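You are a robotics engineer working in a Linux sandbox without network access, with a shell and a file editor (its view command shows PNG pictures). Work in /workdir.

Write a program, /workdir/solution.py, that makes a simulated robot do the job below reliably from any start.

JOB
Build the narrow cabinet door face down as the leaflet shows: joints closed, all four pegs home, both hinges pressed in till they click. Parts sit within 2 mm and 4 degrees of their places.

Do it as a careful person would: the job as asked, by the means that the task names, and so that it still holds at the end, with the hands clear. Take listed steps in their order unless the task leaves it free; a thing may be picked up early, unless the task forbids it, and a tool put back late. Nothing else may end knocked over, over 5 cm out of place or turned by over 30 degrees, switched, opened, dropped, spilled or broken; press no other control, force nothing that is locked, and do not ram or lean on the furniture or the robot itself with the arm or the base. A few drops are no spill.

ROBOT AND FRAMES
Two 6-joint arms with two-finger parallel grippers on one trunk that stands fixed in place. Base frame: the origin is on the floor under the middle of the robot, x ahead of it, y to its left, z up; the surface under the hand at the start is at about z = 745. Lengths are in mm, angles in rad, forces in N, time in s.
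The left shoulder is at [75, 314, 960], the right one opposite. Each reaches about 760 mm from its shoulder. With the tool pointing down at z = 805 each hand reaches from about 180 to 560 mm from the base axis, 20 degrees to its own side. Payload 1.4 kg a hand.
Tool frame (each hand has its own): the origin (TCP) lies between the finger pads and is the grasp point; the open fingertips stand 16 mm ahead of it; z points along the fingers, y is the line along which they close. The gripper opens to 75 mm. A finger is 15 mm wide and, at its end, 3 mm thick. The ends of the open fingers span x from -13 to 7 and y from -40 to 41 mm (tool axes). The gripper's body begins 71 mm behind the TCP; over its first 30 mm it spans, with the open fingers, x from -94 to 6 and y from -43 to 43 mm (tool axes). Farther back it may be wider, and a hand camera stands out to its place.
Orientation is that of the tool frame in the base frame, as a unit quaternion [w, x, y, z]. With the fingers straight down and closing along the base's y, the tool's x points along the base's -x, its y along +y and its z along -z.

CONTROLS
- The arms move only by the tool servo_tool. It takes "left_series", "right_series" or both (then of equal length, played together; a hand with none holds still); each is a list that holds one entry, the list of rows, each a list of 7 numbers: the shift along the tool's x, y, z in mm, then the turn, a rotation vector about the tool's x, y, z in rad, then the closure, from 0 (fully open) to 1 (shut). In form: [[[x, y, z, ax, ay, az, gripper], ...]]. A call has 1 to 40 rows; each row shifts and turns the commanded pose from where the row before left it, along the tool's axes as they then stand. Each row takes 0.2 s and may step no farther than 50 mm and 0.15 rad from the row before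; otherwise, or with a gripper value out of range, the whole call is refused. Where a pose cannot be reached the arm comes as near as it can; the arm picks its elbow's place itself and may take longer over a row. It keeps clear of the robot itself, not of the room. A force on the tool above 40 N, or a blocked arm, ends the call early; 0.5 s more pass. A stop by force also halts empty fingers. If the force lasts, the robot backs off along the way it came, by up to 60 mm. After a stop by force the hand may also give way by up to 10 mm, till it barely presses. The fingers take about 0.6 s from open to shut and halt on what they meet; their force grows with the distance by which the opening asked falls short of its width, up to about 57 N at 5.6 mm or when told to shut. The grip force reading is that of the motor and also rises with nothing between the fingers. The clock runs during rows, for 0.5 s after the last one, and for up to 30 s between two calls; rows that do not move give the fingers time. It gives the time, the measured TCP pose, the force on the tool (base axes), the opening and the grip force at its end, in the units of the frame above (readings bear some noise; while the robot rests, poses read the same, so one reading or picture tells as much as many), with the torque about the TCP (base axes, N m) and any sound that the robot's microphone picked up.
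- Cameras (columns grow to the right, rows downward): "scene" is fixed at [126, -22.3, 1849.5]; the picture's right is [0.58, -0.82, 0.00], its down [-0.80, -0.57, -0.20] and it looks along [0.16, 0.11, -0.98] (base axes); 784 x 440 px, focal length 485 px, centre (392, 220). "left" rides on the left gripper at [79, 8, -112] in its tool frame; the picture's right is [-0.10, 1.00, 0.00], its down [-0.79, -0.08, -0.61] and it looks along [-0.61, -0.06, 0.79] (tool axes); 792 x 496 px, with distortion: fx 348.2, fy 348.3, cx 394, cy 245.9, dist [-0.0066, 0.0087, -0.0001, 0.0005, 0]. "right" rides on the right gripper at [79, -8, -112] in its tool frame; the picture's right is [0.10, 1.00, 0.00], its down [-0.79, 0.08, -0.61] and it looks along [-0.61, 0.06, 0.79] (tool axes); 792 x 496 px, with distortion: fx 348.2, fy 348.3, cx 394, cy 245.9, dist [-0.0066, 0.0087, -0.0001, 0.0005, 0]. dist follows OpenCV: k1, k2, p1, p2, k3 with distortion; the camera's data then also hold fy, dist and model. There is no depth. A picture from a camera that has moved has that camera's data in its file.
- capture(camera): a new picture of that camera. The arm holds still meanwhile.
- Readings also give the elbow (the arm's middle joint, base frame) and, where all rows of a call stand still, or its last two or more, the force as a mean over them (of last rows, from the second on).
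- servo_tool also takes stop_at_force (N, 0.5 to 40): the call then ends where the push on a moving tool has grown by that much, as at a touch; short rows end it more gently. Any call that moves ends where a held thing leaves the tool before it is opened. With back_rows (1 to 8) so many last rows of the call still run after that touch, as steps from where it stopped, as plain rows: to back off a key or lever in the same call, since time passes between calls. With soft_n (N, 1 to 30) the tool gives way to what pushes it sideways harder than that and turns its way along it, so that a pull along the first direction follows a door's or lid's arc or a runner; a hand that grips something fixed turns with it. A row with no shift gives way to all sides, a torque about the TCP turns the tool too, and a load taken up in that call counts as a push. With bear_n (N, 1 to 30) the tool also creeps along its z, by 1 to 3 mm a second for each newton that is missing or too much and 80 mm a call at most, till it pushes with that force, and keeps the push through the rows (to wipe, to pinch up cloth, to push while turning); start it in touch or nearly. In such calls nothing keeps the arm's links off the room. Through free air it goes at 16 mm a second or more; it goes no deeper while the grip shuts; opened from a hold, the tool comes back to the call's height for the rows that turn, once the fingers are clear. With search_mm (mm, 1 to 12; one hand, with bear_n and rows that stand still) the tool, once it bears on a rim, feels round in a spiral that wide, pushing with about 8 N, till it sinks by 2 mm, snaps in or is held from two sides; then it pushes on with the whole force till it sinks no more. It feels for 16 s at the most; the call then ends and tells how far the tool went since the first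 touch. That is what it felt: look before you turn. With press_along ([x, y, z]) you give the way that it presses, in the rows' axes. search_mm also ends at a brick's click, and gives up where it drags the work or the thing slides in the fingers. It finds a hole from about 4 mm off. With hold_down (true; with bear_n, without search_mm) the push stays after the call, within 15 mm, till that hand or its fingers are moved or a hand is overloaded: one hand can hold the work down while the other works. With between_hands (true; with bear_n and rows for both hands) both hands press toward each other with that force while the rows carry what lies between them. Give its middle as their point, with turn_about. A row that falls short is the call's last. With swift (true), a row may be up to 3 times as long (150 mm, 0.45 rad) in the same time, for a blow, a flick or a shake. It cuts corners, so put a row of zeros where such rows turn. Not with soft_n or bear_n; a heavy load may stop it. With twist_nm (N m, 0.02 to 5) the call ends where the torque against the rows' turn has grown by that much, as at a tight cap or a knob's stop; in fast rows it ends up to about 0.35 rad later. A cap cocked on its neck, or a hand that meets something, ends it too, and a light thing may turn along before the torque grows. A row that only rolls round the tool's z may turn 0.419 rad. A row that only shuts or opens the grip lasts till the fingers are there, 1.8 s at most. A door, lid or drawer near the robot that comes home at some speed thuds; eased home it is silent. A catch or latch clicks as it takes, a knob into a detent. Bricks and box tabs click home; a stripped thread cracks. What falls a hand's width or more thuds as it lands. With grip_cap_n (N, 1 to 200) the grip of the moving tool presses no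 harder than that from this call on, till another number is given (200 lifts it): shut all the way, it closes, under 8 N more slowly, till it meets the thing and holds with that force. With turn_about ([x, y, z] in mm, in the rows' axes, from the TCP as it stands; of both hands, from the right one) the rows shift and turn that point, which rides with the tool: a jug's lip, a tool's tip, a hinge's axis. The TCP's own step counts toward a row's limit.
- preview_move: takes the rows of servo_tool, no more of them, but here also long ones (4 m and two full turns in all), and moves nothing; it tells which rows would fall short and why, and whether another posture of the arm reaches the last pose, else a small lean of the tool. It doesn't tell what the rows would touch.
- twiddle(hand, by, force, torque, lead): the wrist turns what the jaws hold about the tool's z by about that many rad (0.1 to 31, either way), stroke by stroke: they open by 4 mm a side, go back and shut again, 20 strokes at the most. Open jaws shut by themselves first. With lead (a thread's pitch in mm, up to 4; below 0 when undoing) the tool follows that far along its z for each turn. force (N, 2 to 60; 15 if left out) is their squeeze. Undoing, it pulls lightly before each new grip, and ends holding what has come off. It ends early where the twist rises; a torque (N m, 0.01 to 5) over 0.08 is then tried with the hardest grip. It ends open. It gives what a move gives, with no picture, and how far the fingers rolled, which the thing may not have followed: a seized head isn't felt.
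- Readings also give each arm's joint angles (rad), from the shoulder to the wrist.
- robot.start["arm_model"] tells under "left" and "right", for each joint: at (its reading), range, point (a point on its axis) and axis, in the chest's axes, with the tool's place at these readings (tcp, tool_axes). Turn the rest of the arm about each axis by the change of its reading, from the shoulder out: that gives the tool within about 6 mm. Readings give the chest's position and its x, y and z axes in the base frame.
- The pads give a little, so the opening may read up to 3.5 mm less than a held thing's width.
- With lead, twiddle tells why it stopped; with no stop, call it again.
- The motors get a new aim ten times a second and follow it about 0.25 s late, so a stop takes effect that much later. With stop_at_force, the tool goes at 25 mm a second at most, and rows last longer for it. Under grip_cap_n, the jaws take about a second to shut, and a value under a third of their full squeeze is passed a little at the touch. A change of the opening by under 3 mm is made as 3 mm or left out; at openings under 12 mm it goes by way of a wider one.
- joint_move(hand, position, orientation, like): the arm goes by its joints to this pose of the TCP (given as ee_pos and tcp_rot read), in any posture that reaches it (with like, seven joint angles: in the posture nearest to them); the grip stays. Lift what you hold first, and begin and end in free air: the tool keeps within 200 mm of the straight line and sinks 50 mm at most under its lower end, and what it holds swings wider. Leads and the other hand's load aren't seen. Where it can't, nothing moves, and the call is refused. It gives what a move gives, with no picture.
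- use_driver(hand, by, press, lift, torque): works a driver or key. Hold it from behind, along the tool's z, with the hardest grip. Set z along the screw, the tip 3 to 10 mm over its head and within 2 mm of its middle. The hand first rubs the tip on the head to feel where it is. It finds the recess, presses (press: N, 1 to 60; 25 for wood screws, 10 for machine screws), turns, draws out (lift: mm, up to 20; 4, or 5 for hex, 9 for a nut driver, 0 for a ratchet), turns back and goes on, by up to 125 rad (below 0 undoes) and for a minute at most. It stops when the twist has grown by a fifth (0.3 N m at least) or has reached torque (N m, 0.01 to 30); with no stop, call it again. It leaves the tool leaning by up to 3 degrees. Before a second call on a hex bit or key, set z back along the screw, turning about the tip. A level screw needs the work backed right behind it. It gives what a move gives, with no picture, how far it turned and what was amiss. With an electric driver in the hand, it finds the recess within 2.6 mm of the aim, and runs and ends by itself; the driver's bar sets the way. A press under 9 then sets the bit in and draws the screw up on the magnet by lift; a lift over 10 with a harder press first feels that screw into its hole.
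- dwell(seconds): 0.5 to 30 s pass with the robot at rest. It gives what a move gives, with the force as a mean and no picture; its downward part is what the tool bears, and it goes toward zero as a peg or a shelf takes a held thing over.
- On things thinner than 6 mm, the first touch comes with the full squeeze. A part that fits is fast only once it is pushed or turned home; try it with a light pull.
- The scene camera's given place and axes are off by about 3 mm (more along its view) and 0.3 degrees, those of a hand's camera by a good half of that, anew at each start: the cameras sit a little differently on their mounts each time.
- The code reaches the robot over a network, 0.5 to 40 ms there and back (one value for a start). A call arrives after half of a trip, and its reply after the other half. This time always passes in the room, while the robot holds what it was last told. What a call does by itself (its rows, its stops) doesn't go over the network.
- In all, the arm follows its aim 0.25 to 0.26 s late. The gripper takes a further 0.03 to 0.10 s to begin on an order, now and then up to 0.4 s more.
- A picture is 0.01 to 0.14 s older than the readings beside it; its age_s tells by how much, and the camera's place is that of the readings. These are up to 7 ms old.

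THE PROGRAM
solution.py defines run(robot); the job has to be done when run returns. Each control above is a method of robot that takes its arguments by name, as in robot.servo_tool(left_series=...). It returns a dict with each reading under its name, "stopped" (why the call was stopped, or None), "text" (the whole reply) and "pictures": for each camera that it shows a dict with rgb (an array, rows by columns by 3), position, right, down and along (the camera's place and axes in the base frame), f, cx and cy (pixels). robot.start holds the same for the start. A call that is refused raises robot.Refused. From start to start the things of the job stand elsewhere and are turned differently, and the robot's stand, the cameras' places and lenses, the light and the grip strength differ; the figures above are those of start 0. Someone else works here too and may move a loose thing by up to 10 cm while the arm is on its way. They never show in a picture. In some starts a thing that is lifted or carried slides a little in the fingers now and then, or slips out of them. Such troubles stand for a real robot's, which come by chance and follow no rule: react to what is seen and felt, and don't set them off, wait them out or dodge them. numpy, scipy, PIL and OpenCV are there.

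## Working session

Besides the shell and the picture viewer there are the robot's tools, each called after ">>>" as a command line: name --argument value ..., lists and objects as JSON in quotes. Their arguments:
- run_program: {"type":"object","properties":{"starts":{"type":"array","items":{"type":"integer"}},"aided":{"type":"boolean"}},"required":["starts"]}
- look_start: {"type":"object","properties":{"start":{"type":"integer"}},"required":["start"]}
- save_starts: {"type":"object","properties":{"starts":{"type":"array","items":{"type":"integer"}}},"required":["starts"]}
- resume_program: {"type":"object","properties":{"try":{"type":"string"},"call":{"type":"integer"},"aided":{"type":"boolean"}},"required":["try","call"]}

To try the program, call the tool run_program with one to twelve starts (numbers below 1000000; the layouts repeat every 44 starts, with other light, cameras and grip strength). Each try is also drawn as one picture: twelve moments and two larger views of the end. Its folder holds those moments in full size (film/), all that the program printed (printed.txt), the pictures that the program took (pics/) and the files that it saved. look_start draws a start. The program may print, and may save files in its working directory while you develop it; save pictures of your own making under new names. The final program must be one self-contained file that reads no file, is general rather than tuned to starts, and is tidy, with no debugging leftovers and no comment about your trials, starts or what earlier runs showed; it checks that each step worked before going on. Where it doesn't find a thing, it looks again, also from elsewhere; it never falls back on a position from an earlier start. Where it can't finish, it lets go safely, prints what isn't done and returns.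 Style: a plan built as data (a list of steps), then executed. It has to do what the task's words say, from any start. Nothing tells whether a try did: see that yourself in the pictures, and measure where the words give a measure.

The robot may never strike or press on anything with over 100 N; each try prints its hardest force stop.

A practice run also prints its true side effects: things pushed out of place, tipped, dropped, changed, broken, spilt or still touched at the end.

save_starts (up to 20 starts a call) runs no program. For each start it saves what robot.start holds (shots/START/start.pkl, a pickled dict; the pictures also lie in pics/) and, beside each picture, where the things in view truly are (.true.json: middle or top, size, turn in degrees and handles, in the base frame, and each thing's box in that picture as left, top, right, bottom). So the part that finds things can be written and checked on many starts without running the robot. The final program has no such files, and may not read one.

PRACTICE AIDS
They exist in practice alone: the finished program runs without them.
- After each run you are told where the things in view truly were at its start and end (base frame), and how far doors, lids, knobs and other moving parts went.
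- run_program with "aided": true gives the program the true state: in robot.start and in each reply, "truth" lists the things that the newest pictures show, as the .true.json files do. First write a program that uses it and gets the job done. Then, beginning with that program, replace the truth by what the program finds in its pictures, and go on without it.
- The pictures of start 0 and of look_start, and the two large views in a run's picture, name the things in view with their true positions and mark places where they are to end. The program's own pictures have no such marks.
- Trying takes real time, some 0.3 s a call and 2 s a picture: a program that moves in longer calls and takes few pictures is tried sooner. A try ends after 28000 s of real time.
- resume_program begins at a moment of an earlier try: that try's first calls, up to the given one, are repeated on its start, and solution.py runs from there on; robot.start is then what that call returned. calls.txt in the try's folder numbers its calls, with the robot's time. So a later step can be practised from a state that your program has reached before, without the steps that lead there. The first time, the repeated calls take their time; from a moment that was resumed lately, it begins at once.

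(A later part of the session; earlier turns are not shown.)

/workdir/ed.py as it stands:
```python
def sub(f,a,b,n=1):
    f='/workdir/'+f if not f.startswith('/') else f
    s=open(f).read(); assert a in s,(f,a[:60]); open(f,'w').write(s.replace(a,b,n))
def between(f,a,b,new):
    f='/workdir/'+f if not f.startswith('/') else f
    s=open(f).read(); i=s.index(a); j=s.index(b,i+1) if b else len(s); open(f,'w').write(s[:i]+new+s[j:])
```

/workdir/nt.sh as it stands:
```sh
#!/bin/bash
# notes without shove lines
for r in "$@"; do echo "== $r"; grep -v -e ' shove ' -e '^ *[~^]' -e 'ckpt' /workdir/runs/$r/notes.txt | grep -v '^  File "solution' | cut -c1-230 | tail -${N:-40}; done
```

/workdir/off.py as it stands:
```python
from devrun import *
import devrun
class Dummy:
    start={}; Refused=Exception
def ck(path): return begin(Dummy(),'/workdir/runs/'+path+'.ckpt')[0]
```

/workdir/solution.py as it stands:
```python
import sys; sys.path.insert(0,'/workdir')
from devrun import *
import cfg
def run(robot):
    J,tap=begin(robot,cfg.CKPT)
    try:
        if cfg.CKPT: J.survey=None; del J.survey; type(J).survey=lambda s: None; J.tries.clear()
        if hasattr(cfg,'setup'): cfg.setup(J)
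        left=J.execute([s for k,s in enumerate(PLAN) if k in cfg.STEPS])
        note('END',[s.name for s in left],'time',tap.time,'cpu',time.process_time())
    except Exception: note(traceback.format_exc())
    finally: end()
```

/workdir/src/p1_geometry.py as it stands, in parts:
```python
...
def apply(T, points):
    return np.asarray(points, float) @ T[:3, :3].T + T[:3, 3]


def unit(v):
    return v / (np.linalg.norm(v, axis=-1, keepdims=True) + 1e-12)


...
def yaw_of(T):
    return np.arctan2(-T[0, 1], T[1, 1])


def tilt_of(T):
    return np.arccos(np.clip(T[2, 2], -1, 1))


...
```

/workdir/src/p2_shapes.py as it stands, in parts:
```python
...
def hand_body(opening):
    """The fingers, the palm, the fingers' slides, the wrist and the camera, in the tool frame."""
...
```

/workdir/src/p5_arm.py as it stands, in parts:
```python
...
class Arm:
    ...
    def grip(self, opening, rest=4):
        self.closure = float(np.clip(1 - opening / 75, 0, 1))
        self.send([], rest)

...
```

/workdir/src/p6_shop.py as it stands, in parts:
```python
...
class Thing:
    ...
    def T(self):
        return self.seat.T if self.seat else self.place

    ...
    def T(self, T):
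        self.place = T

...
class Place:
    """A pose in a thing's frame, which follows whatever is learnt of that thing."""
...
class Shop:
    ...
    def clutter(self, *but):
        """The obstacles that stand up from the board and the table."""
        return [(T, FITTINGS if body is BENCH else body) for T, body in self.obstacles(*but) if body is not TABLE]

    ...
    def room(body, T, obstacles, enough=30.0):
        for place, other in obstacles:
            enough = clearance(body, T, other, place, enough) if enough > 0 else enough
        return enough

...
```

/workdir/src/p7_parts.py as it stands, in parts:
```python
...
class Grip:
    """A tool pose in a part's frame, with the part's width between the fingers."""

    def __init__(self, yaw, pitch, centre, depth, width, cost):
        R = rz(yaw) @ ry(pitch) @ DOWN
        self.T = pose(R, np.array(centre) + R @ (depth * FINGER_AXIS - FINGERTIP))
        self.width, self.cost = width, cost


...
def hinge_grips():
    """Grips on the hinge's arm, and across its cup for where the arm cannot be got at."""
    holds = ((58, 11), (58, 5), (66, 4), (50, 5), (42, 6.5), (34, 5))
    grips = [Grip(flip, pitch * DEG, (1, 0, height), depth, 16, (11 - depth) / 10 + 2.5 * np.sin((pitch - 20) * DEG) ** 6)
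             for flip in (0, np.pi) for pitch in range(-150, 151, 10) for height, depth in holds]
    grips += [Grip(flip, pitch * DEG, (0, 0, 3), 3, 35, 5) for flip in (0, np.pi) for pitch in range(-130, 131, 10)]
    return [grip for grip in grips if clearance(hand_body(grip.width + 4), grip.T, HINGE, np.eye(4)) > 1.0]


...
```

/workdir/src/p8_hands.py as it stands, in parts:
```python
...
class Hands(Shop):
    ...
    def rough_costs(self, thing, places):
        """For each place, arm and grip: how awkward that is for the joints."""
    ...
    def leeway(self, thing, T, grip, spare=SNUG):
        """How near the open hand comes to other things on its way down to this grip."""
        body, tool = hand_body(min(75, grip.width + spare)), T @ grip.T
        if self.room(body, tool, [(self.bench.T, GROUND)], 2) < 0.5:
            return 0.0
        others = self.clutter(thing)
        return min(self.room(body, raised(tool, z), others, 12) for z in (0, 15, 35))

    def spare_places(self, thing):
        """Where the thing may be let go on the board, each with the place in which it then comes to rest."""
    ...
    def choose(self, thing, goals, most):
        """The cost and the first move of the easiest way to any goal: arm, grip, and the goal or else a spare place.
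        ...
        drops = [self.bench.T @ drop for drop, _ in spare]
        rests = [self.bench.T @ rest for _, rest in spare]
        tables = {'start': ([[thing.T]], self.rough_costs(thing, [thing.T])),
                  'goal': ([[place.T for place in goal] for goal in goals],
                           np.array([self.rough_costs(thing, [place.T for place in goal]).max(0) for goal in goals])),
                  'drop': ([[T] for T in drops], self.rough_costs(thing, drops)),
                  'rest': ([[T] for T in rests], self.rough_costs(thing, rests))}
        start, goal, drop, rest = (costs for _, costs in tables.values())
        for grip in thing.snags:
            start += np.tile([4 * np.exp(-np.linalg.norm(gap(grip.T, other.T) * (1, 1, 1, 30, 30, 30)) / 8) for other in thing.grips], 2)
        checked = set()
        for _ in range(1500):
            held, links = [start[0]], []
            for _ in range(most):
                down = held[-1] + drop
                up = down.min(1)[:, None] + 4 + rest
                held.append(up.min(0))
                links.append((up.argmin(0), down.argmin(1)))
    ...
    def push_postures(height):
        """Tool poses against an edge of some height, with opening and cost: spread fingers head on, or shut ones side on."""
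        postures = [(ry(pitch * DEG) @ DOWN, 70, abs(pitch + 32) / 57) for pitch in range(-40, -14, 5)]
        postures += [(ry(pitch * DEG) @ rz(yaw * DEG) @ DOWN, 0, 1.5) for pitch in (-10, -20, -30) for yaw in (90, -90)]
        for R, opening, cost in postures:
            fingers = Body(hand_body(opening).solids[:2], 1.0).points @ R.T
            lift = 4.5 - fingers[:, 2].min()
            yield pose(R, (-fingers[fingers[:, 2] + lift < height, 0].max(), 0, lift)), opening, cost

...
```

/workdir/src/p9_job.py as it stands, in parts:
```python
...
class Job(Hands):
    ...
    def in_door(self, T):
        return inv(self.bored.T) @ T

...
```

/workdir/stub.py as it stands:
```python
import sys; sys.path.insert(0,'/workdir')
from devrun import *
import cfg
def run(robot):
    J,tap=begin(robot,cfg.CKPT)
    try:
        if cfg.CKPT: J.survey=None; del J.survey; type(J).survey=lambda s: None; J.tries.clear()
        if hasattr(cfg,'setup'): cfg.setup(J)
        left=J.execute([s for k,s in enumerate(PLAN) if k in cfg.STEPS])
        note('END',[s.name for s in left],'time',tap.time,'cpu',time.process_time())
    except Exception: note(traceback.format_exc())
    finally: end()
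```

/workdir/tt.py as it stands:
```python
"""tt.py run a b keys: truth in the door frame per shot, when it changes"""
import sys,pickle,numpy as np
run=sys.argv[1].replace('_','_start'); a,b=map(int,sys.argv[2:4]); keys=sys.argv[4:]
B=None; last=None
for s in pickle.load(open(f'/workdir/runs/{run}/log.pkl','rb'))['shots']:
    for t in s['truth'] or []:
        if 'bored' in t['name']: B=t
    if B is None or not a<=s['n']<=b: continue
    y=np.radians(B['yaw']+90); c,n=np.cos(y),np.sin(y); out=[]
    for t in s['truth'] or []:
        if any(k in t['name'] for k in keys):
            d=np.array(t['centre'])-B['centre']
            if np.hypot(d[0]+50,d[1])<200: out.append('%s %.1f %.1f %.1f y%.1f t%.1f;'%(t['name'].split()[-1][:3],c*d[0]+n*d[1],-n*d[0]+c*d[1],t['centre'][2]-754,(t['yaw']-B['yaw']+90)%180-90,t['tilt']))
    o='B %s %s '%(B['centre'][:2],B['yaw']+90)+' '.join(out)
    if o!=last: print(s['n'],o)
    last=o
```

```bash
cd /workdir; python3 - <<'EOF'
from ed import sub,between
f='src/p7_parts.py'
sub(f," + 2.5 * np.sin((pitch - 20) * DEG) ** 6)",")")
sub(f,'''    """A tool pose in a part's frame, with the part's width between the fingers."""''','''    """A tool pose in a part's frame, with the part's width between the fingers; slant is how level the camera's sight of it is."""''')
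sub(f,"        self.width, self.cost = width, cost\n","        self.width, self.cost, self.slant = width, cost, np.linalg.norm(unit(apply(self.T, (79, 0, -112)))[:2])\n")
f='src/p8_hands.py'
sub(f,"        for grip in thing.snags:\n","        goal += np.tile([0 if thing.shape.bright else 3 * grip.slant ** 6 for grip in thing.grips], 2)\n        for grip in thing.snags:\n")
EOF
cat > t_push.py <<'EOF'
from off import *
for c in ('028_start9/s3','028_start30/s3','028_start41/s3','028_start13/s3','028_start17/s3'):
    J=ck(c); J.plain.T=J.bored.T@at(-117,0,0,np.pi); J.plain.known=True
    edge=Place(J.bored,at(-143)); print(c,J.bored.T[:2,3])
    for (offset,opening,cost),arm in itertools.product(J.push_postures(19),J.arms):
        tools=[edge.T@at(x=x,z=z)@offset for x,z in ((-5,30),(-5,0),(25,0))]
        joints=[arm.joints(T,0.1) for T in tools]; room=min(J.room(hand_body(opening),T,J.clutter(),10) for T in tools[:2])
        if all(q is not None for q in joints) and room>1.5: print('  ',arm.hand,opening,offset[:3,2],offset[:3,3],'%.1f %.2f'%(room,cost-room/20+np.exp(-(joints[2][2]-.5)/.3)),joints[1])
EOF
python3 t_push.py | head -60; timeout 500 python3 t_plan.py 0 10 41
```

```text
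028_start9/s3 [458.02 111.43]
   right 0 [ 0.17  0.   -0.98] [-6.93  0.   21.08] 4.8 1.62 [ 1.12  1.1   0.96  0.98  0.11 -0.47]
   left 0 [ 0.17  0.   -0.98] [-6.93  0.   21.08] 4.8 1.26 [ 0.84  0.44  2.18  0.35  0.14 -0.76]
   right 0 [ 0.34  0.   -0.94] [-7.96  0.   20.77] 5.0 1.42 [ 1.17  1.03  1.13  0.82  0.28 -0.43]
   left 0 [ 0.34  0.   -0.94] [-7.96  0.   20.77] 5.0 1.25 [ 0.92  0.39  2.31  0.16  0.28 -0.7 ]
   right 0 [ 0.5   0.   -0.87] [-10.37   0.    19.95] 5.0 1.35 [ 1.22  1.    1.25  0.68  0.45 -0.4 ]
   left 0 [ 0.5   0.   -0.87] [-10.37   0.    19.95] 5.0 1.25 [ 1.    0.39  2.42 -0.03  0.44 -0.66]
028_start30/s3 [461.98 140.02]
   left 0 [ 0.17  0.   -0.98] [-6.93  0.   21.08] 4.8 1.26 [ 0.71  0.41  2.26  0.4   0.09 -0.87]
   right 0 [ 0.34  0.   -0.94] [-7.96  0.   20.77] 5.0 1.78 [ 1.23  1.18  0.83  0.96  0.33 -0.38]
   left 0 [ 0.34  0.   -0.94] [-7.96  0.   20.77] 5.0 1.25 [ 0.78  0.36  2.4   0.19  0.22 -0.82]
   right 0 [ 0.5   0.   -0.87] [-10.37   0.    19.95] 5.0 1.51 [ 1.29  1.13  0.99  0.81  0.5  -0.35]
   left 0 [ 0.5   0.   -0.87] [-10.37   0.    19.95] 5.0 1.25 [ 0.86  0.35  2.53 -0.04  0.36 -0.78]
028_start41/s3 [448.34   0.18]
   right 0 [ 0.17  0.   -0.98] [-6.93  0.   21.08] 4.8 1.28 [ 1.02  0.69  1.74  0.6   0.15 -0.57]
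   left 0 [ 0.17  0.   -0.98] [-6.93  0.   21.08] 4.8 1.28 [ 1.03  0.69  1.73  0.58  0.1  -0.48]
   right 0 [ 0.34  0.   -0.94] [-7.96  0.   20.77] 5.0 1.26 [ 1.09  0.65  1.86  0.45  0.31 -0.52]
   left 0 [ 0.34  0.   -0.94] [-7.96  0.   20.77] 5.0 1.26 [ 1.1   0.65  1.84  0.44  0.26 -0.43]
   right 0 [ 0.5   0.   -0.87] [-10.37   0.    19.95] 5.0 1.26 [ 1.16  0.64  1.95  0.3   0.47 -0.48]
   left 0 [ 0.5   0.   -0.87] [-10.37   0.    19.95] 5.0 1.26 [ 1.17  0.64  1.94  0.3   0.43 -0.38]
028_start13/s3 [500.89   0.36]
   right 70 [ 0.57  0.   -0.82] [-14.89   0.    20.8 ] 2.3 -0.06 [0.93 0.56 2.02 0.15 0.49 0.86]
   left 70 [ 0.57  0.   -0.82] [-14.89   0.    20.8 ] 2.3 -0.06 [0.97 0.57 2.   0.14 0.48 0.87]
   right 70 [ 0.5   0.   -0.87] [-14.82   0.    20.99] 4.3 -0.17 [0.9  0.58 1.95 0.25 0.41 0.85]
   left 70 [ 0.5   0.   -0.87] [-14.82   0.    20.99] 4.3 -0.17 [0.94 0.58 1.94 0.24 0.4  0.86]
   right 70 [ 0.42  0.   -0.91] [-14.8    0.    21.05] 4.2 -0.07 [0.87 0.61 1.88 0.35 0.34 0.85]
   left 70 [ 0.42  0.   -0.91] [-14.8    0.    21.05] 4.2 -0.07 [0.91 0.61 1.87 0.33 0.33 0.85]
   right 70 [ 0.34  0.   -0.94] [-15.16   0.    20.99] 4.6 -0.00 [0.84 0.64 1.81 0.44 0.27 0.83]
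   left 70 [ 0.34  0.   -0.94] [-15.16   0.    20.99] 4.6 -0.00 [0.88 0.64 1.8  0.42 0.25 0.84]
   right 70 [ 0.26  0.   -0.97] [-15.33   0.    20.8 ] 4.3 0.11 [0.82 0.68 1.73 0.54 0.2  0.82]
   left 70 [ 0.26  0.   -0.97] [-15.33   0.    20.8 ] 4.3 0.11 [0.85 0.68 1.72 0.51 0.18 0.82]
   right 0 [ 0.17  0.   -0.98] [-6.93  0.   21.08] 4.8 1.30 [ 0.92  0.78  1.58  0.66  0.15 -0.64]
   left 0 [ 0.17  0.   -0.98] [-6.93  0.   21.08] 4.8 1.30 [ 0.95  0.78  1.58  0.64  0.14 -0.64]
   right 0 [ 0.34  0.   -0.94] [-7.96  0.   20.77] 5.0 1.27 [ 0.98  0.72  1.73  0.47  0.3  -0.6 ]
   left 0 [ 0.34  0.   -0.94] [-7.96  0.   20.77] 5.0 1.27 [ 1.01  0.72  1.72  0.46  0.29 -0.6 ]
   right 0 [ 0.5   0.   -0.87] [-10.37   0.    19.95] 5.0 1.26 [ 1.04  0.69  1.86  0.29  0.45 -0.58]
   left 0 [ 0.5   0.   -0.87] [-10.37   0.    19.95] 5.0 1.26 [ 1.07  0.7   1.84  0.28  0.45 -0.57]
028_start17/s3 [610.63  19.78]
   right 70 [ 0.64  0.   -0.77] [-15.14   0.    20.49] 5.0 -0.08 [0.76 0.8  1.64 0.19 0.45 0.68]
   left 70 [ 0.64  0.   -0.77] [-15.14   0.    20.49] 5.0 -0.09 [ 0.74  0.67  1.86 -0.02  0.39  0.64]
   right 70 [ 0.57  0.   -0.82] [-14.89   0.    20.8 ] 4.9 -0.15 [0.74 0.83 1.54 0.33 0.39 0.69]
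   left 70 [ 0.57  0.   -0.82] [-14.89   0.    20.8 ] 4.9 -0.17 [0.72 0.7  1.77 0.12 0.33 0.65]
   right 70 [ 0.5   0.   -0.87] [-14.82   0.    20.99] 4.3 -0.11 [0.72 0.87 1.44 0.46 0.32 0.7 ]
   left 70 [ 0.5   0.   -0.87] [-14.82   0.    20.99] 4.3 -0.15 [0.69 0.73 1.68 0.25 0.27 0.66]
   right 70 [ 0.42  0.   -0.91] [-14.8    0.    21.05] 4.2 0.02 [0.7  0.91 1.33 0.59 0.26 0.7 ]
   left 70 [ 0.42  0.   -0.91] [-14.8    0.    21.05] 4.2 -0.04 [0.67 0.77 1.57 0.38 0.21 0.66]
   right 70 [ 0.34  0.   -0.94] [-15.16   0.    20.99] 4.6 0.17 [0.68 0.97 1.21 0.72 0.2  0.69]
   left 70 [ 0.34  0.   -0.94] [-15.16   0.    20.99] 4.6 0.05 [0.65 0.82 1.46 0.51 0.16 0.65]
   right 70 [ 0.26  0.   -0.97] [-15.33   0.    20.8 ] 4.3 0.44 [0.66 1.04 1.06 0.85 0.14 0.69]
   left 70 [ 0.26  0.   -0.97] [-15.33   0.    20.8 ] 4.3 0.20 [0.63 0.88 1.34 0.64 0.1  0.65]
   left 0 [ 0.17  0.   -0.98] [-6.93  0.   21.08] 4.8 1.45 [ 0.73  0.97  1.2   0.77  0.07 -0.82]
   right 0 [ 0.34  0.   -0.94] [-7.96  0.   20.77] 5.0 1.47 [ 0.79  1.03  1.15  0.74  0.22 -0.77]
   left 0 [ 0.34  0.   -0.94] [-7.96  0.   20.77] 5.0 1.32 [ 0.78  0.87  1.44  0.51  0.2  -0.8 ]
   right 0 [ 0.5   0.   -0.87] [-10.37   0.    19.95] 5.0 1.34 [ 0.84  0.95  1.37  0.48  0.36 -0.76]
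   left 0 [ 0.5   0.   -0.87] [-10.37   0.    19.95] 5.0 1.28 [ 0.82  0.8   1.64  0.25  0.33 -0.79]
0 [501.  46.] l0 r10 r10 ll10 | l0 l29 l19 l0 | l19 llr29 43s
10 [600.  -4.] rl19 r19 r29 lr19 | l29 lr29 l40 l10 | l40 lr40 26s
41 [450.  -4.] rl10 rr10 r10 lr10 | l0 l29 l19 l0 | lrl19 llr10 64s
```

```bash
cd /workdir; sed -i 's/ @ DOWN, 0, 1.5) for pitch/ @ DOWN, 0, 1.5 + abs(pitch + 22) \/ 57) for pitch/' src/p8_hands.py; python3 -c "
from off import *
print('ok')"; cat cfg.py; cmp stub.py solution.py
```

```text
ok
CKPT=None; STEPS=range(11)
```

>>> run_program --starts '[9,30,0,17,22,38]' --aided true

```text
start 9: the program ran to its end; ended at 421 s after 242 calls; force stops 0; side effects: none; picture: runs/030_start9/film.png
truly, at the start (base frame, mm): bored stile middle [461.0, 111.0, 763.0], turned -90.0 degrees; plain stile middle [359.0, 477.0, 763.0], turned 0.0 degrees; door rail middle [271.0, -32.0, 763.0], turned -174.0 degrees; door rail middle [243.0, -162.0, 763.0], turned -31.0 degrees; raised door panel middle [414.0, -173.0, 760.0], turned -90.0 degrees; walnut peg middle [414.0, 392.0, 772.0], turned -90.0 degrees; walnut peg middle [413.0, 347.0, 772.0], turned -90.0 degrees; walnut peg middle [464.0, 391.0, 772.0], turned -90.0 degrees; walnut peg middle [463.0, 346.0, 772.0], turned -90.0 degrees; press-in hinge middle [227.0, 367.0, 766.0], turned 46.0 degrees; press-in hinge middle [322.0, 385.0, 766.0], turned -78.0 degrees; door layout board middle [449.0, 111.0, 756.0], turned -90.0 degrees; cabinet door leaflet middle [612.0, 110.0, 887.0], turned -90.0 degrees
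truly, at the end (base frame, mm): bored stile middle [467.0, 110.0, 763.0], turned -90.0 degrees; plain stile middle [359.0, 477.0, 763.0], turned 0.0 degrees; door rail middle [418.0, 234.0, 763.0], turned -90.0 degrees; door rail middle [416.0, -14.0, 763.0], turned 90.0 degrees; raised door panel middle [415.0, 108.0, 760.0], turned -90.0 degrees; walnut peg middle [414.0, 392.0, 772.0], turned -90.0 degrees; walnut peg middle [413.0, 347.0, 772.0], turned -90.0 degrees; walnut peg middle [464.0, 391.0, 772.0], turned -90.0 degrees; walnut peg middle [463.0, 346.0, 772.0], turned -90.0 degrees; press-in hinge middle [227.0, 367.0, 766.0], turned 46.0 degrees; press-in hinge middle [322.0, 385.0, 766.0], turned -78.0 degrees; folded orange t-shirt middle [354.0, -481.0, 774.0], turned -89.0 degrees; folded orange t-shirt middle [362.0, -478.0, 754.0], turned -91.0 degrees; door layout board middle [449.0, 111.0, 756.0], turned -90.0 degrees; cabinet door leaflet middle [612.0, 110.0, 887.0], turned -90.0 degrees
Setback: no grip takes the plain stile to its place
Setback: no grip takes the plain stile to its place
Setback: no grip takes the plain stile to its place
Setback: no grip takes the plain stile to its place
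Setback: no grip takes the plain stile to its place
Setback: no grip takes the plain stile to its place
Setback: no grip takes the plain stile to its place
Setback: no grip takes the plain stile to its place

start 30: the program ran to its end; ended at 441 s after 249 calls; force stops 0; side effects: none; picture: runs/030_start30/film.png
truly, at the start (base frame, mm): bored stile middle [451.0, 146.0, 763.0], turned -90.0 degrees; plain stile middle [346.0, 511.0, 763.0], turned 0.0 degrees; door rail middle [235.0, 47.0, 763.0], turned -112.0 degrees; door rail middle [246.0, -197.0, 763.0], turned 98.0 degrees; raised door panel middle [405.0, -139.0, 760.0], turned -90.0 degrees; walnut peg middle [401.0, 426.0, 772.0], turned -90.0 degrees; walnut peg middle [401.0, 381.0, 772.0], turned -90.0 degrees; walnut peg middle [451.0, 426.0, 772.0], turned -90.0 degrees; walnut peg middle [451.0, 381.0, 772.0], turned -90.0 degrees; press-in hinge middle [240.0, 404.0, 790.0], turned -90.0 degrees; press-in hinge middle [334.0, 446.0, 766.0], turned -175.0 degrees; door layout board middle [438.0, 146.0, 756.0], turned -90.0 degrees; cabinet door leaflet middle [601.0, 146.0, 887.0], turned -90.0 degrees
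truly, at the end (base frame, mm): bored stile middle [456.0, 145.0, 763.0], turned -90.0 degrees; plain stile middle [346.0, 511.0, 763.0], turned 0.0 degrees; door rail middle [406.0, 268.0, 763.0], turned -90.0 degrees; door rail middle [406.0, 21.0, 763.0], turned 90.0 degrees; raised door panel middle [404.0, 143.0, 760.0], turned -90.0 degrees; walnut peg middle [401.0, 381.0, 772.0], turned -90.0 degrees; walnut peg middle [451.0, 381.0, 772.0], turned -90.0 degrees; press-in hinge middle [240.0, 404.0, 790.0], turned -90.0 degrees; press-in hinge middle [334.0, 446.0, 766.0], turned -175.0 degrees; folded orange t-shirt middle [354.0, -431.0, 774.0], turned -89.0 degrees; folded orange t-shirt middle [363.0, -428.0, 754.0], turned -91.0 degrees; door layout board middle [438.0, 146.0, 756.0], turned -90.0 degrees; cabinet door leaflet middle [601.0, 146.0, 887.0], turned -90.0 degrees
Setback: the panel is not where it was
Setback: no grip takes the plain stile to its place
Setback: no grip takes the plain stile to its place
Setback: no grip takes the plain stile to its place
Setback: no grip takes the plain stile to its place
Setback: no grip takes the plain stile to its place
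Setback: no grip takes the plain stile to its place
Setback: no grip takes the plain stile to its place
Setback: no grip takes the plain stile to its place

start 0: the program ran to its end; ended at 421 s after 255 calls; force stops 0; side effects: none; picture: runs/030_start0/film.png
truly, at the start (base frame, mm): bored stile middle [501.0, 46.0, 763.0], turned -90.0 degrees; plain stile middle [367.0, 427.0, 763.0], turned -6.0 degrees; door rail middle [266.0, -87.0, 763.0], turned -81.0 degrees; door rail middle [310.0, -289.0, 763.0], turned 90.0 degrees; raised door panel middle [455.0, -239.0, 760.0], turned -90.0 degrees; walnut peg middle [451.0, 326.0, 772.0], turned -90.0 degrees; walnut peg middle [451.0, 281.0, 772.0], turned -90.0 degrees; walnut peg middle [501.0, 326.0, 772.0], turned -90.0 degrees; walnut peg middle [501.0, 281.0, 772.0], turned -90.0 degrees; press-in hinge middle [290.0, 304.0, 790.0], turned -90.0 degrees; press-in hinge middle [224.0, 250.0, 760.0], turned -89.0 degrees; door layout board middle [488.0, 46.0, 756.0], turned -90.0 degrees; cabinet door leaflet middle [651.0, 46.0, 887.0], turned -90.0 degrees
truly, at the end (base frame, mm): bored stile middle [506.0, 45.0, 763.0], turned -90.0 degrees; plain stile middle [367.0, 427.0, 763.0], turned -6.0 degrees; door rail middle [456.0, 169.0, 763.0], turned -90.0 degrees; door rail middle [456.0, -78.0, 763.0], turned 89.0 degrees; raised door panel middle [455.0, 45.0, 760.0], turned -91.0 degrees; walnut peg middle [451.0, 326.0, 772.0], turned -90.0 degrees; walnut peg middle [451.0, 281.0, 772.0], turned -90.0 degrees; walnut peg middle [501.0, 326.0, 772.0], turned -90.0 degrees; walnut peg middle [501.0, 281.0, 772.0], turned -90.0 degrees; press-in hinge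 middle [290.0, 304.0, 790.0], turned -90.0 degrees; press-in hinge middle [224.0, 250.0, 760.0], turned -89.0 degrees; folded orange t-shirt middle [404.0, -531.0, 774.0], turned -89.0 degrees; folded orange t-shirt middle [412.0, -528.0, 754.0], turned -91.0 degrees; door layout board middle [488.0, 46.0, 756.0], turned -90.0 degrees
Setback: no grip takes the plain stile to its place
Setback: no grip takes the plain stile to its place
Setback: no grip takes the plain stile to its place
Setback: no grip takes the plain stile to its place
Setback: no grip takes the plain stile to its place
Setback: no grip takes the plain stile to its place
Setback: no grip takes the plain stile to its place
Setback: no grip takes the plain stile to its place

start 17: the program ran to its end; ended at 536 s after 298 calls; force stops 0; side effects: none; picture: runs/030_start17/film.png
truly, at the start (base frame, mm): bored stile middle [607.0, 12.0, 763.0], turned -91.0 degrees; plain stile middle [512.0, 380.0, 763.0], turned -1.0 degrees; door rail middle [381.0, -127.0, 763.0], turned 145.0 degrees; door rail middle [351.0, -291.0, 763.0], turned -10.0 degrees; raised door panel middle [555.0, -271.0, 760.0], turned -91.0 degrees; walnut peg middle [615.0, 292.0, 772.0], turned -91.0 degrees; press-in hinge middle [404.0, 276.0, 790.0], turned -91.0 degrees; press-in hinge middle [484.0, 274.0, 790.0], turned -91.0 degrees; folded orange t-shirt middle [504.0, -581.0, 774.0], turned -89.0 degrees; folded orange t-shirt middle [513.0, -578.0, 754.0], turned -91.0 degrees
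truly, at the end (base frame, mm): bored stile middle [613.0, 16.0, 763.0], turned -92.0 degrees; plain stile middle [512.0, 380.0, 763.0], turned -2.0 degrees; door rail middle [566.0, 142.0, 763.0], turned -91.0 degrees; door rail middle [560.0, -107.0, 763.0], turned 89.0 degrees; raised door panel middle [561.0, 18.0, 760.0], turned 90.0 degrees; walnut peg middle [565.0, 294.0, 772.0], turned -92.0 degrees; walnut peg middle [564.0, 249.0, 772.0], turned -92.0 degrees; walnut peg middle [615.0, 292.0, 772.0], turned -92.0 degrees; walnut peg middle [614.0, 247.0, 772.0], turned -92.0 degrees; press-in hinge middle [404.0, 276.0, 790.0], turned -92.0 degrees; press-in hinge middle [484.0, 274.0, 790.0], turned -92.0 degrees; folded orange t-shirt middle [504.0, -581.0, 774.0], turned -89.0 degrees; folded orange t-shirt middle [513.0, -578.0, 754.0], turned -91.0 degrees
Setback: the left arm was stopped: stopped in row 8 (left hand): the arm was blocked; the commanded pose is now the measured one
Setback: no grip takes the plain stile to its place
Setback: no grip takes the plain stile to its place
Setback: no grip takes the plain stile to its place
Setback: no grip takes the plain stile to its place
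Setback: no grip takes the plain stile to its place
Setback: no grip takes the plain stile to its place
Setback: no grip takes the plain stile to its place
Setback: no grip takes the plain stile to its place

start 22: the program ran to its end; ended at 1276 s after 792 calls; force stops 0; side effects: none; picture: runs/030_start22/film.png
truly, at the start (base frame, mm): bored stile middle [501.0, 96.0, 763.0], turned -90.0 degrees; plain stile middle [466.0, 486.0, 763.0], turned -178.0 degrees; door rail middle [299.0, -16.0, 763.0], turned 139.0 degrees; door rail middle [304.0, -182.0, 763.0], turned -161.0 degrees; raised door panel middle [455.0, -189.0, 760.0], turned -90.0 degrees; walnut peg middle [451.0, 376.0, 772.0], turned -90.0 degrees; walnut peg middle [451.0, 331.0, 772.0], turned -90.0 degrees; walnut peg middle [501.0, 376.0, 772.0], turned -90.0 degrees; walnut peg middle [501.0, 331.0, 772.0], turned -90.0 degrees; press-in hinge middle [242.0, 381.0, 765.0], turned -111.0 degrees; press-in hinge middle [373.0, 367.0, 766.0], turned -52.0 degrees; door layout board middle [488.0, 96.0, 756.0], turned -90.0 degrees; cabinet door leaflet middle [651.0, 96.0, 887.0], turned -90.0 degrees
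truly, at the end (base frame, mm): bored stile middle [504.0, 98.0, 763.0], turned -90.0 degrees; plain stile middle [404.0, 97.0, 763.0], turned 90.0 degrees; door rail middle [454.0, 221.0, 763.0], turned -90.0 degrees; door rail middle [454.0, -27.0, 763.0], turned 90.0 degrees; raised door panel middle [456.0, 97.0, 760.0], turned -90.0 degrees; walnut peg middle [492.0, 222.0, 775.0], turned -124.0 degrees; walnut peg middle [492.0, -26.0, 775.0], turned -146.0 degrees; walnut peg middle [416.0, -27.0, 775.0], turned -105.0 degrees; press-in hinge middle [507.0, 36.0, 798.0], turned -89.0 degrees; press-in hinge middle [507.0, 160.0, 798.0], turned -90.0 degrees; folded orange t-shirt middle [404.0, -481.0, 774.0], turned -89.0 degrees; folded orange t-shirt middle [412.0, -478.0, 754.0], turned -91.0 degrees; door layout board middle [488.0, 96.0, 756.0], turned -90.0 degrees

start 38: the program ran to its end; ended at 437 s after 242 calls; force stops 0; side effects: none; picture: runs/030_start38/film.png
truly, at the start (base frame, mm): bored stile middle [560.0, -42.0, 763.0], turned -90.0 degrees; plain stile middle [582.0, 343.0, 763.0], turned 174.0 degrees; door rail middle [342.0, -130.0, 763.0], turned 34.0 degrees; door rail middle [342.0, -366.0, 763.0], turned 35.0 degrees; raised door panel middle [515.0, -327.0, 760.0], turned -90.0 degrees; walnut peg middle [509.0, 238.0, 772.0], turned -90.0 degrees; walnut peg middle [509.0, 193.0, 772.0], turned -90.0 degrees; walnut peg middle [559.0, 238.0, 772.0], turned -90.0 degrees; walnut peg middle [559.0, 193.0, 772.0], turned -90.0 degrees; press-in hinge middle [317.0, 240.0, 766.0], turned -32.0 degrees; press-in hinge middle [448.0, 215.0, 766.0], turned 44.0 degrees; door layout board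 middle [547.0, -42.0, 756.0], turned -90.0 degrees; cabinet door leaflet middle [710.0, -41.0, 887.0], turned -90.0 degrees
truly, at the end (base frame, mm): bored stile middle [565.0, -42.0, 763.0], turned -90.0 degrees; plain stile middle [582.0, 343.0, 763.0], turned 174.0 degrees; door rail middle [515.0, 82.0, 763.0], turned -90.0 degrees; door rail middle [515.0, -166.0, 763.0], turned 90.0 degrees; raised door panel middle [514.0, -40.0, 760.0], turned 90.0 degrees; walnut peg middle [509.0, 238.0, 772.0], turned -90.0 degrees; walnut peg middle [509.0, 193.0, 772.0], turned -90.0 degrees; walnut peg middle [559.0, 238.0, 772.0], turned -90.0 degrees; walnut peg middle [559.0, 193.0, 772.0], turned -90.0 degrees; press-in hinge middle [317.0, 240.0, 766.0], turned -32.0 degrees; press-in hinge middle [449.0, 215.0, 766.0], turned 44.0 degrees; folded orange t-shirt middle [454.0, -631.0, 774.0], turned -89.0 degrees; folded orange t-shirt middle [462.0, -628.0, 754.0], turned -91.0 degrees
Setback: no grip takes the plain stile to its place
Setback: no grip takes the plain stile to its place
Setback: no grip takes the plain stile to its place
Setback: no grip takes the plain stile to its place
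Setback: no grip takes the plain stile to its place
Setback: no grip takes the plain stile to its place
Setback: no grip takes the plain stile to its place
Setback: no grip takes the plain stile to its place
```

```bash
cd /workdir; cat > t.py <<'EOF'
from off import *
for c in ('028_start9/s3','030_start9/s3','028_start30/s3','030_start30/s3','030_start0/s3','030_start17/s3','030_start38/s3'):
    J=ck(c); T=inv(J.bench.T)@J.plain.T; print(c,T[:3,3],yaw_of(T)/DEG,tilt_of(T)/DEG, J.plain.known, [(t.name[:3],(inv(J.bench.T)@t.T)[:3,3].round()) for t in J.hinges])
    goal=[Place(J.bored,at(x,0,0,np.pi)) for x in (-132,-116)]
    print('   ',J.choose(J.plain,[goal],3)[0], np.isfinite(J.rough_costs(J.plain,[J.plain.T])).sum(), max(J.leeway(J.plain,J.plain.T,g) for g in J.plain.grips))
EOF
python3 t.py; N=12 ./nt.sh 030_start9
```

```text
028_start9/s3 [-105.54  365.19    0.51] 90.06170671403206 0.9899395948481349 True [('hin', array([-108.,  280.,   22.])), ('hin', array([-262.,  277.,   23.]))]
    5.723669077284585 38 12
030_start9/s3 [-104.49  365.48   -0.06] 90.03433186615382 0.018750753219571873 True [('hin', array([-109.,  281.,   25.])), ('hin', array([-261.,  278.,   21.]))]
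    inf 38 12
028_start30/s3 [-105.45  365.07    1.45] 90.09935108401129 1.1285777234621062 True [('hin', array([-211.,  258.,    0.])), ('hin', array([-113.,  266.,   21.]))]
    5.401789413476707 34 12
030_start30/s3 [-105.47  364.87    0.43] 90.18091346149617 0.04422446914385142 True [('hin', array([-210.,  258.,    0.])), ('hin', array([-114.,  266.,   21.]))]
    inf 33 12
030_start0/s3 [-138.78  381.06    2.73] 84.09804066989919 1.808778073613116 True [('hin', array([-211.,  259.,    1.])), ('hin', array([-243.,  204.,   23.]))]
    inf 35 12
030_start17/s3 [-112.06  365.41    7.28] 89.99287678361306 0.6116110152877104 True [('hin', array([-212.,  260.,    0.])), ('hin', array([-131.,  260.,    0.]))]
    inf 26 12
030_start38/s3 [ 21.5  384.66   2.17] -95.92812411169541 2.916474911246678 True [('hin', array([-225.,  311.,   22.])), ('hin', array([-135.,  283.,   22.]))]
    inf 19 12
== 030_start9
[228] SETBACK no grip takes the plain stile to its place
[230] STEP plain stile 4 183.65
[230] SETBACK no grip takes the plain stile to its place
[232] STEP plain stile 5 183.65
[232] SETBACK no grip takes the plain stile to its place
[234] STEP plain stile 6 183.65
[234] SETBACK no grip takes the plain stile to its place
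[236] STEP plain stile 7 183.65
[236] SETBACK no grip takes the plain stile to its place
[238] STEP plain stile 8 183.65
[238] SETBACK no grip takes the plain stile to its place
[242] END ['plain stile', 'far left peg', 'far right peg', 'near right peg', 'near left peg', 'left hinge', 'right hinge'] time 421.40 cpu 118.48
```

```bash
cd /workdir; cat > t.py <<'EOF'
from off import *
for c in ('028_start9/s3','030_start9/s3','030_start30/s3','030_start22/s3'):
    J=ck(c); print(c,[(t.name[:3],J.in_door(t.T)[:3,3].round(1),round(tilt_of(t.T)/DEG,1)) for t in J.rails+[J.panel]])
    goal=[Place(J.bored,at(x,0,0,np.pi)) for x in (-132,-116)]
    print('   ',[np.isfinite(J.rough_costs(J.plain,[p.T])).sum() for p in goal], [max(J.leeway(J.plain,p.T,g) for g in J.plain.grips) for p in goal], len(J.spare_places(J.plain)))
    print([(round(J.leeway(J.plain,goal[1].T,g),1)) for g in J.plain.grips[20:25]])
EOF
python3 t.py
```

```text
028_start9/s3 [('rai', array([-50.6, 122.8,  -0.1]), np.float64(0.1)), ('rai', array([ -50.3, -123.7,    0.1]), np.float64(0.0)), ('pan', array([-47.9,  -1.5,  -0. ]), np.float64(0.0))]
    [np.int64(71), np.int64(74)] [12, np.float64(3.381749476704236)] 462
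[np.float64(3.0), np.float64(3.0), np.float64(3.0), np.float64(3.0), np.float64(3.0)]
030_start9/s3 [('rai', array([-50. , 123.9,   0. ]), np.float64(0.0)), ('rai', array([ -50.4, -124.1,    0.1]), np.float64(0.0)), ('pan', array([-51.6,  -1.5,   0. ]), np.float64(0.0))]
    [np.int64(71), np.int64(74)] [12, np.float64(0.14857261093587226)] 462
[np.float64(-0.6), np.float64(-0.6), np.float64(-0.5), np.float64(-0.6), np.float64(-0.5)]
030_start30/s3 [('rai', array([ -50.1, -124.2,   -0. ]), np.float64(0.0)), ('rai', array([-50.2, 123.8,   0.2]), np.float64(0.0)), ('pan', array([-51.8,  -1. ,   0. ]), np.float64(0.0))]
    [np.int64(77), np.int64(77)] [12, 0.0] 462
[np.float64(-0.8), np.float64(-0.8), np.float64(-0.8), np.float64(-0.8), np.float64(-0.8)]
030_start22/s3 [('rai', array([-50.1, 124.6,   0. ]), np.float64(0.0)), ('rai', array([ -50.2, -124.2,    0.1]), np.float64(0.0)), ('pan', array([-50. ,   1.5,   0. ]), np.float64(0.0))]
    [np.int64(63), np.int64(64)] [12, np.float64(1.64491228369954)] 462
[np.float64(1.0), np.float64(0.9), np.float64(1.2), np.float64(0.7), np.float64(1.3)]
```

```bash
cd /workdir; python3 tt.py 030_22 200 800 panel plain | cut -c1-120 | awk '{k=$0; sub(/^[0-9]+ /,"",k); if (k!=p) print; p=k}' | tail -32; N=200 ./nt.sh 030_start22 | grep -v TRUTH | sed -n '/STEP panel 1/,$p' | cut -c1-175
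```

```text
215 B [506.0, 96.0] 0.0 pan -50.0 1.0 6.0 y0.0 t0.0;
232 B [506.0, 96.0] 0.0 sti -135.0 -2.0 27.0 y-1.0 t1.0; pan -50.0 1.0 6.0 y0.0 t0.0;
239 B [506.0, 96.0] 0.0 sti -131.0 0.0 10.0 y0.0 t0.0; pan -50.0 1.0 6.0 y0.0 t0.0;
248 B [506.0, 96.0] 0.0 sti -116.0 -1.0 10.0 y0.0 t0.0; pan -50.0 1.0 6.0 y0.0 t0.0;
251 B [506.0, 96.0] 0.0 sti -116.0 -1.0 9.0 y0.0 t0.0; pan -50.0 1.0 6.0 y0.0 t0.0;
288 B [506.0, 96.0] 0.0 sti -100.0 -1.0 9.0 y0.0 t0.0; pan -50.0 1.0 6.0 y0.0 t0.0;
462 B [506.0, 97.0] 0.0 sti -100.0 -2.0 9.0 y0.0 t0.0; pan -50.0 0.0 6.0 y0.0 t0.0;
471 B [506.0, 97.0] 0.0 sti -101.0 -1.0 9.0 y0.0 t0.0; pan -50.0 0.0 6.0 y0.0 t0.0;
529 B [506.0, 97.0] 0.0 sti -101.0 0.0 9.0 y0.0 t0.0; pan -50.0 0.0 6.0 y0.0 t0.0;
613 B [505.0, 97.0] 0.0 sti -100.0 0.0 9.0 y0.0 t0.0; pan -49.0 0.0 6.0 y0.0 t0.0;
777 B [505.0, 97.0] 0.0 sti -101.0 0.0 9.0 y0.0 t0.0; pan -49.0 0.0 6.0 y0.0 t0.0;
790 B [504.0, 98.0] 0.0 sti -100.0 -1.0 9.0 y0.0 t0.0; pan -48.0 -1.0 6.0 y0.0 t0.0;
[148] STEP panel 1 113.88
[148] fetch panel right 4.43 True [ -50.44 -284.71    0.08] 0.01 grip [-0.   -4.73 20.15] [ 0.    0.34 -0.94]
[155] took panel right True 57.80 [-0.19  0.46  0.42 -0.02  0.23 -0.09]
[186] door pan [-73.2   0.6   0.1] -0.1; rai [-50.2 124.3   0.1] -0.0; rai [ -50.  -124.7    0.1] 179.9; stile [ 6.4 -1.2  0. ]
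[186] push left 70 [ 0.57  0.   -0.82] [-14.39   0.    20.8 ]
[215] door pan [-50.    1.5   0. ] 0.4; rai [-50.1 124.6   0. ] 0.1; rai [ -50.2 -124.2    0.1] 179.7; stile [ 4.7 -0.9  0.1]
[215] PASSED panel
[215] STEP plain stile 1 195.34
[215] fetch plain stile left 7.65 True [-40.33 390.68   0.1 ] 0.01 grip [-0.   -3.   19.68] [ 0.    0.17 -0.98]
[228] took plain stile left True 51.80 [-0.05 -0.05  0.85  0.02  0.08  0.06]
[233] tips [array([-102.08,  124.57,    0.02]), array([-102.41, -123.92,    0.09])]
[248] door pla [-115.6   -0.     1.1] -179.9; pan [-50.2   1.3   0. ] 0.4; rai [-50.1 124.4   0. ] 0.0; rai [ -50.5 -124.4    0.1] 179.7; stile [6.  1.  0.1]
[251] door pla [-115.5   -0.6    0.1] 179.9; pan [-50.1   1.3   0. ] 0.4; rai [-50.1 124.4   0. ] 0.0; rai [ -50.5 -124.4    0.1] 179.7; stile [5.7 1.1 0.1]
[251] push left 70 [ 0.57  0.   -0.82] [-14.89   0.    20.8 ]
[288] door pla [-100.3    0.1    0. ] -180.0; stile [6.  0.2 0.1]
[288] PASSED plain stile
[288] STEP far left peg 1 inf
[288] fetch peg left 0.93 True [-56.27 279.74  -0.05] 0.01 grip [-0.8   1.39 40.02] [ 0.  0. -1.]
[301] took peg left True 6.60 [ 1.29  0.09  0.07 -0.56 -0.32 -0.21]
[303] hold left [-2.3   0.25 39.93] [  0.31   0.61 -59.66]
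[309] over True [-0.53  0.41 -0.95 -0.    0.   -0.02] [-2.45  0.38 39.93] [0.64 0.43 0.6 ]
[311] stooped [-0.38  1.61 11.12 -0.    0.01 -0.01] [ 0.74  0.44 -1.09]
[314] touch [-0.57  0.79  8.44 -0.    0.    0.  ] [-2.45  0.33 39.93]
[326] pressed 7 [ 0.84  1.06 -0.14  0.   -0.    0.  ] [-2.45  0.31 39.93]
[329] left True [ 0.    0.   -0.36 -0.    0.    0.  ]
[329] PASSED far left peg
[329] STEP far right peg 1 inf
[329] fetch peg left 2.22 True [-54.34 232.94  -0.06] 0.00 grip [-0.   -2.07 40.66] [ 0.    0.34 -0.94]
[338] took peg left True 6.60 [-0.    0.    0.12  0.33 -0.03 -0.07]
[340] hold left [-11.78   0.01  38.88] [ 15.37  15.26 -89.04]
[353] over True [-0.4   0.05 -0.92 -0.01  0.    0.  ] [-12.82   0.58  38.86] [2.8  0.91 3.69]
[356] stooped [-0.49  0.58 14.14  0.   -0.    0.  ] [ 1.72 -1.04 -2.55]
[363] touch [ 0.85  1.36 14.72  0.   -0.01 -0.  ] [-12.82   0.58  38.86]
[384] over True [-0.71  0.73 -1.27  0.01 -0.   -0.03] [-12.82   0.58  38.86] [2.8  0.91 3.69]
[387] stooped [ 1.38  2.22 13.97  0.02  0.   -0.03] [ 1.95 -1.02 -2.16]
[394] touch [ 3.3   0.55 14.36  0.   -0.01  0.  ] [-12.82   0.58  38.86]
[418] over False [-2.15  1.63 -2.07  0.01  0.02 -0.01] [-12.9    0.55  38.81] [2.76 0.78 3.61]
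[421] stooped [-2.24  1.18 14.38  0.01  0.02 -0.01] [ 2.7  -2.66 -3.11]
[444] touch [ 1.38  0.4  14.56  0.   -0.01  0.  ] [-12.9    0.55  38.81]
[450] over True [ 0.13  0.45 -0.12  0.    0.01 -0.02] [-12.9    0.55  38.81] [2.76 0.78 3.61]
[453] stooped [-0.6   0.9  14.44  0.01  0.01 -0.02] [ 3.3  -2.62 -2.45]
[462] touch [-1.12 -0.79  6.55 -0.    0.    0.  ] [-12.9    0.55  38.81]
[471] pressed 7 [-0.64 -0.67 -1.6   0.    0.    0.  ] [-12.9    0.55  38.81]
[474] left True [ 0.    0.01 -0.13 -0.    0.    0.  ]
[474] PASSED far right peg
[474] STEP near right peg 1 inf
[474] fetch peg left 1.10 True [ -5.73 232.44  -0.06] 0.01 grip [-2.68  1.55 40.  ] [ 0.15 -0.09 -0.98]
[483] took peg left True 6.60 [-1.03 -0.7  -0.04 -0.02  0.43  0.2 ]
[485] hold left [ 4.24  0.03 40.13] [ -2.54 -10.38 -30.  ]
[506] over False [ 1.01  0.18  0.66  0.02 -0.01  0.01] [ 3.85  0.14 41.03] [1.59 0.38 3.26]
[509] stooped [ 1.59 -0.48 14.28  0.01 -0.02  0.01] [-0.13  0.31 -5.22]
[518] touch [-0.43  0.37  8.16 -0.    0.   -0.  ] [ 3.82  0.14 41.1 ]
[529] pressed 7 [-0.98  0.49 -1.43  0.    0.   -0.  ] [ 3.82  0.14 41.1 ]
[532] left True [ 0.   -0.01 -0.63  0.    0.    0.  ]
[532] PASSED near right peg
[532] STEP near left peg 1 inf
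[532] fetch peg left 0.88 True [ -5.53 278.87  -0.06] 0.01 grip [-0.41  1.55 40.02] [ 0.  0. -1.]
[540] took peg left True 6.60 [ 0.1  -0.1  -0.98 -0.11 -0.01 -0.1 ]
[542] hold left [-1.57  0.49 41.04] [ -0.13   0.31 -74.9 ]
[551] over True [-0.11  0.08 -0.26 -0.    0.01  0.02] [-1.58  0.57 41.04] [0.61 0.34 0.6 ]
[552] stooped [-0.27 -0.05 12.76 -0.    0.    0.02] [ 0.13  0.46 -0.77]
[556] touch [ 0.27 -1.34  9.59  0.   -0.    0.  ] [-1.58  0.57 41.04]
[569] pressed 7 [-0.61 -0.07 -0.19 -0.    0.   -0.  ] [-1.59  0.57 41.04]
[572] left True [-0.   -0.   -0.36  0.   -0.   -0.  ]
[572] PASSED near left peg
[572] STEP left hinge 1 inf
[572] fetch hinge left 5.85 False [-105.74  290.81   22.23] 105.14 grip [ 9.43  0.   46.61] [-0.94  0.   -0.34]
[580] took hinge left True 17.20 [-0.36  0.9  -0.22  0.05  0.19 -0.06]
[590] fetch hinge left 0.52 True [-216.82  179.33   -0.07] 0.01 grip [-3.41  0.   61.93] [ 0.34  0.   -0.94]
[601] took hinge left True 17.20 [ 1.04 -0.42 -0.24  0.07 -0.26 -0.07]
[603] hold left [17.63  1.13 59.7 ] [-16.27 -15.12 -87.73]
[608] over True [ 0.82  0.03  1.11 -0.01 -0.   -0.  ] [17.63  1.09 59.67] [0.3  0.29 0.57]
[611] stooped [-0.64 -0.03  2.28 -0.    0.02 -0.  ] [ 0.1  -1.34 -2.21]
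[613] touch [-0.23  0.46  1.4  -0.    0.01 -0.  ] [17.72  1.15 59.68]
[618] press 10 [-0.16  1.2  -0.47  0.    0.   -0.  ] [  0.4   -0.94 -13.88]  None
[619] press 16 [ 0.16  0.61 -0.68  0.   -0.   -0.  ] [  0.41  -0.85 -17.71]  None
[620] press 22 [-2.31  2.   -3.77  0.01  0.01 -0.  ] [  1.52  -1.94 -24.04] snap None
[625] PASSED left hinge
[625] STEP right hinge 1 inf
[625] fetch hinge left 20.02 False [-231.41  273.37   22.6 ] 110.19 grip [12.2   0.   -1.01] [-0.94  0.    0.34]
[638] took hinge left True 33.30 [ 0.46 -2.46 -1.23 -0.66 -0.38  0.33]
[648] fetch hinge right 5.77 False [-158.01  210.53   20.93] 105.00 grip [ 8.5   0.   48.01] [-0.87  0.   -0.5 ]
[658] took hinge right True 17.20 [-1.03  0.38 -0.73 -0.02  0.18 -0.4 ]
[669] fetch hinge left 0.61 True [-215.62 -182.59   -0.09] 0.02 grip [-3.41  0.   61.93] [ 0.34  0.   -0.94]
[679] took hinge left True 17.50 [-0.35 -0.63 -0.02  0.17 -0.09 -0.19]
[681] hold left [17.61 -0.45 59.46] [-11.69 -17.28 -60.95]
[694] over True [ 0.03  0.3   0.3  -0.   -0.    0.  ] [17.54 -0.56 59.56] [0.32 0.22 0.56]
[697] stooped [ 1.21 -0.05  8.3  -0.    0.    0.01] [ 2.58 -2.29 -3.47]
[708] touch [ 1.57 -1.2  12.05 -0.   -0.    0.  ] [17.5  -0.55 59.59]
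[733] over False [ 1.35 -1.19 -0.05  0.01  0.01 -0.  ] [17.53 -0.51 59.69] [0.31 0.18 0.55]
[736] stooped [-0.56  0.57  9.18  0.02  0.01 -0.  ] [ 0.94 -0.8  -0.69]
[753] touch [-0.98  0.26 10.54  0.   -0.   -0.  ] [17.54 -0.5  59.71]
[769] over True [-0.28  0.2  -0.31 -0.01 -0.01  0.01] [17.63 -0.51 59.87] [0.29 0.17 0.53]
[772] stooped [-0.91  0.54  8.43 -0.    0.    0.01] [ 2.7  -1.29 -2.03]
[777] touch [ 0.43 -1.81  5.77  0.   -0.   -0.  ] [17.62 -0.5  59.92]
[783] press 10 [-0.   0.4  0.6  0.  -0.  -0. ] [-1.75  1.02 -3.03]  None
[784] press 16 [ 1.04  1.1   0.49  0.   -0.   -0.  ] [-1.72  1.65 -8.91]  None
[785] press 22 [-0.96  1.67 -1.93  0.01  0.   -0.  ] [ -0.27   0.4  -14.83]  None
[786] press 28 [-2.27  1.04 -3.9   0.01  0.   -0.01] [  0.84   0.57 -20.21] snap None
[790] PASSED right hinge
[792] END [] time 1275.70 cpu 139.41
```

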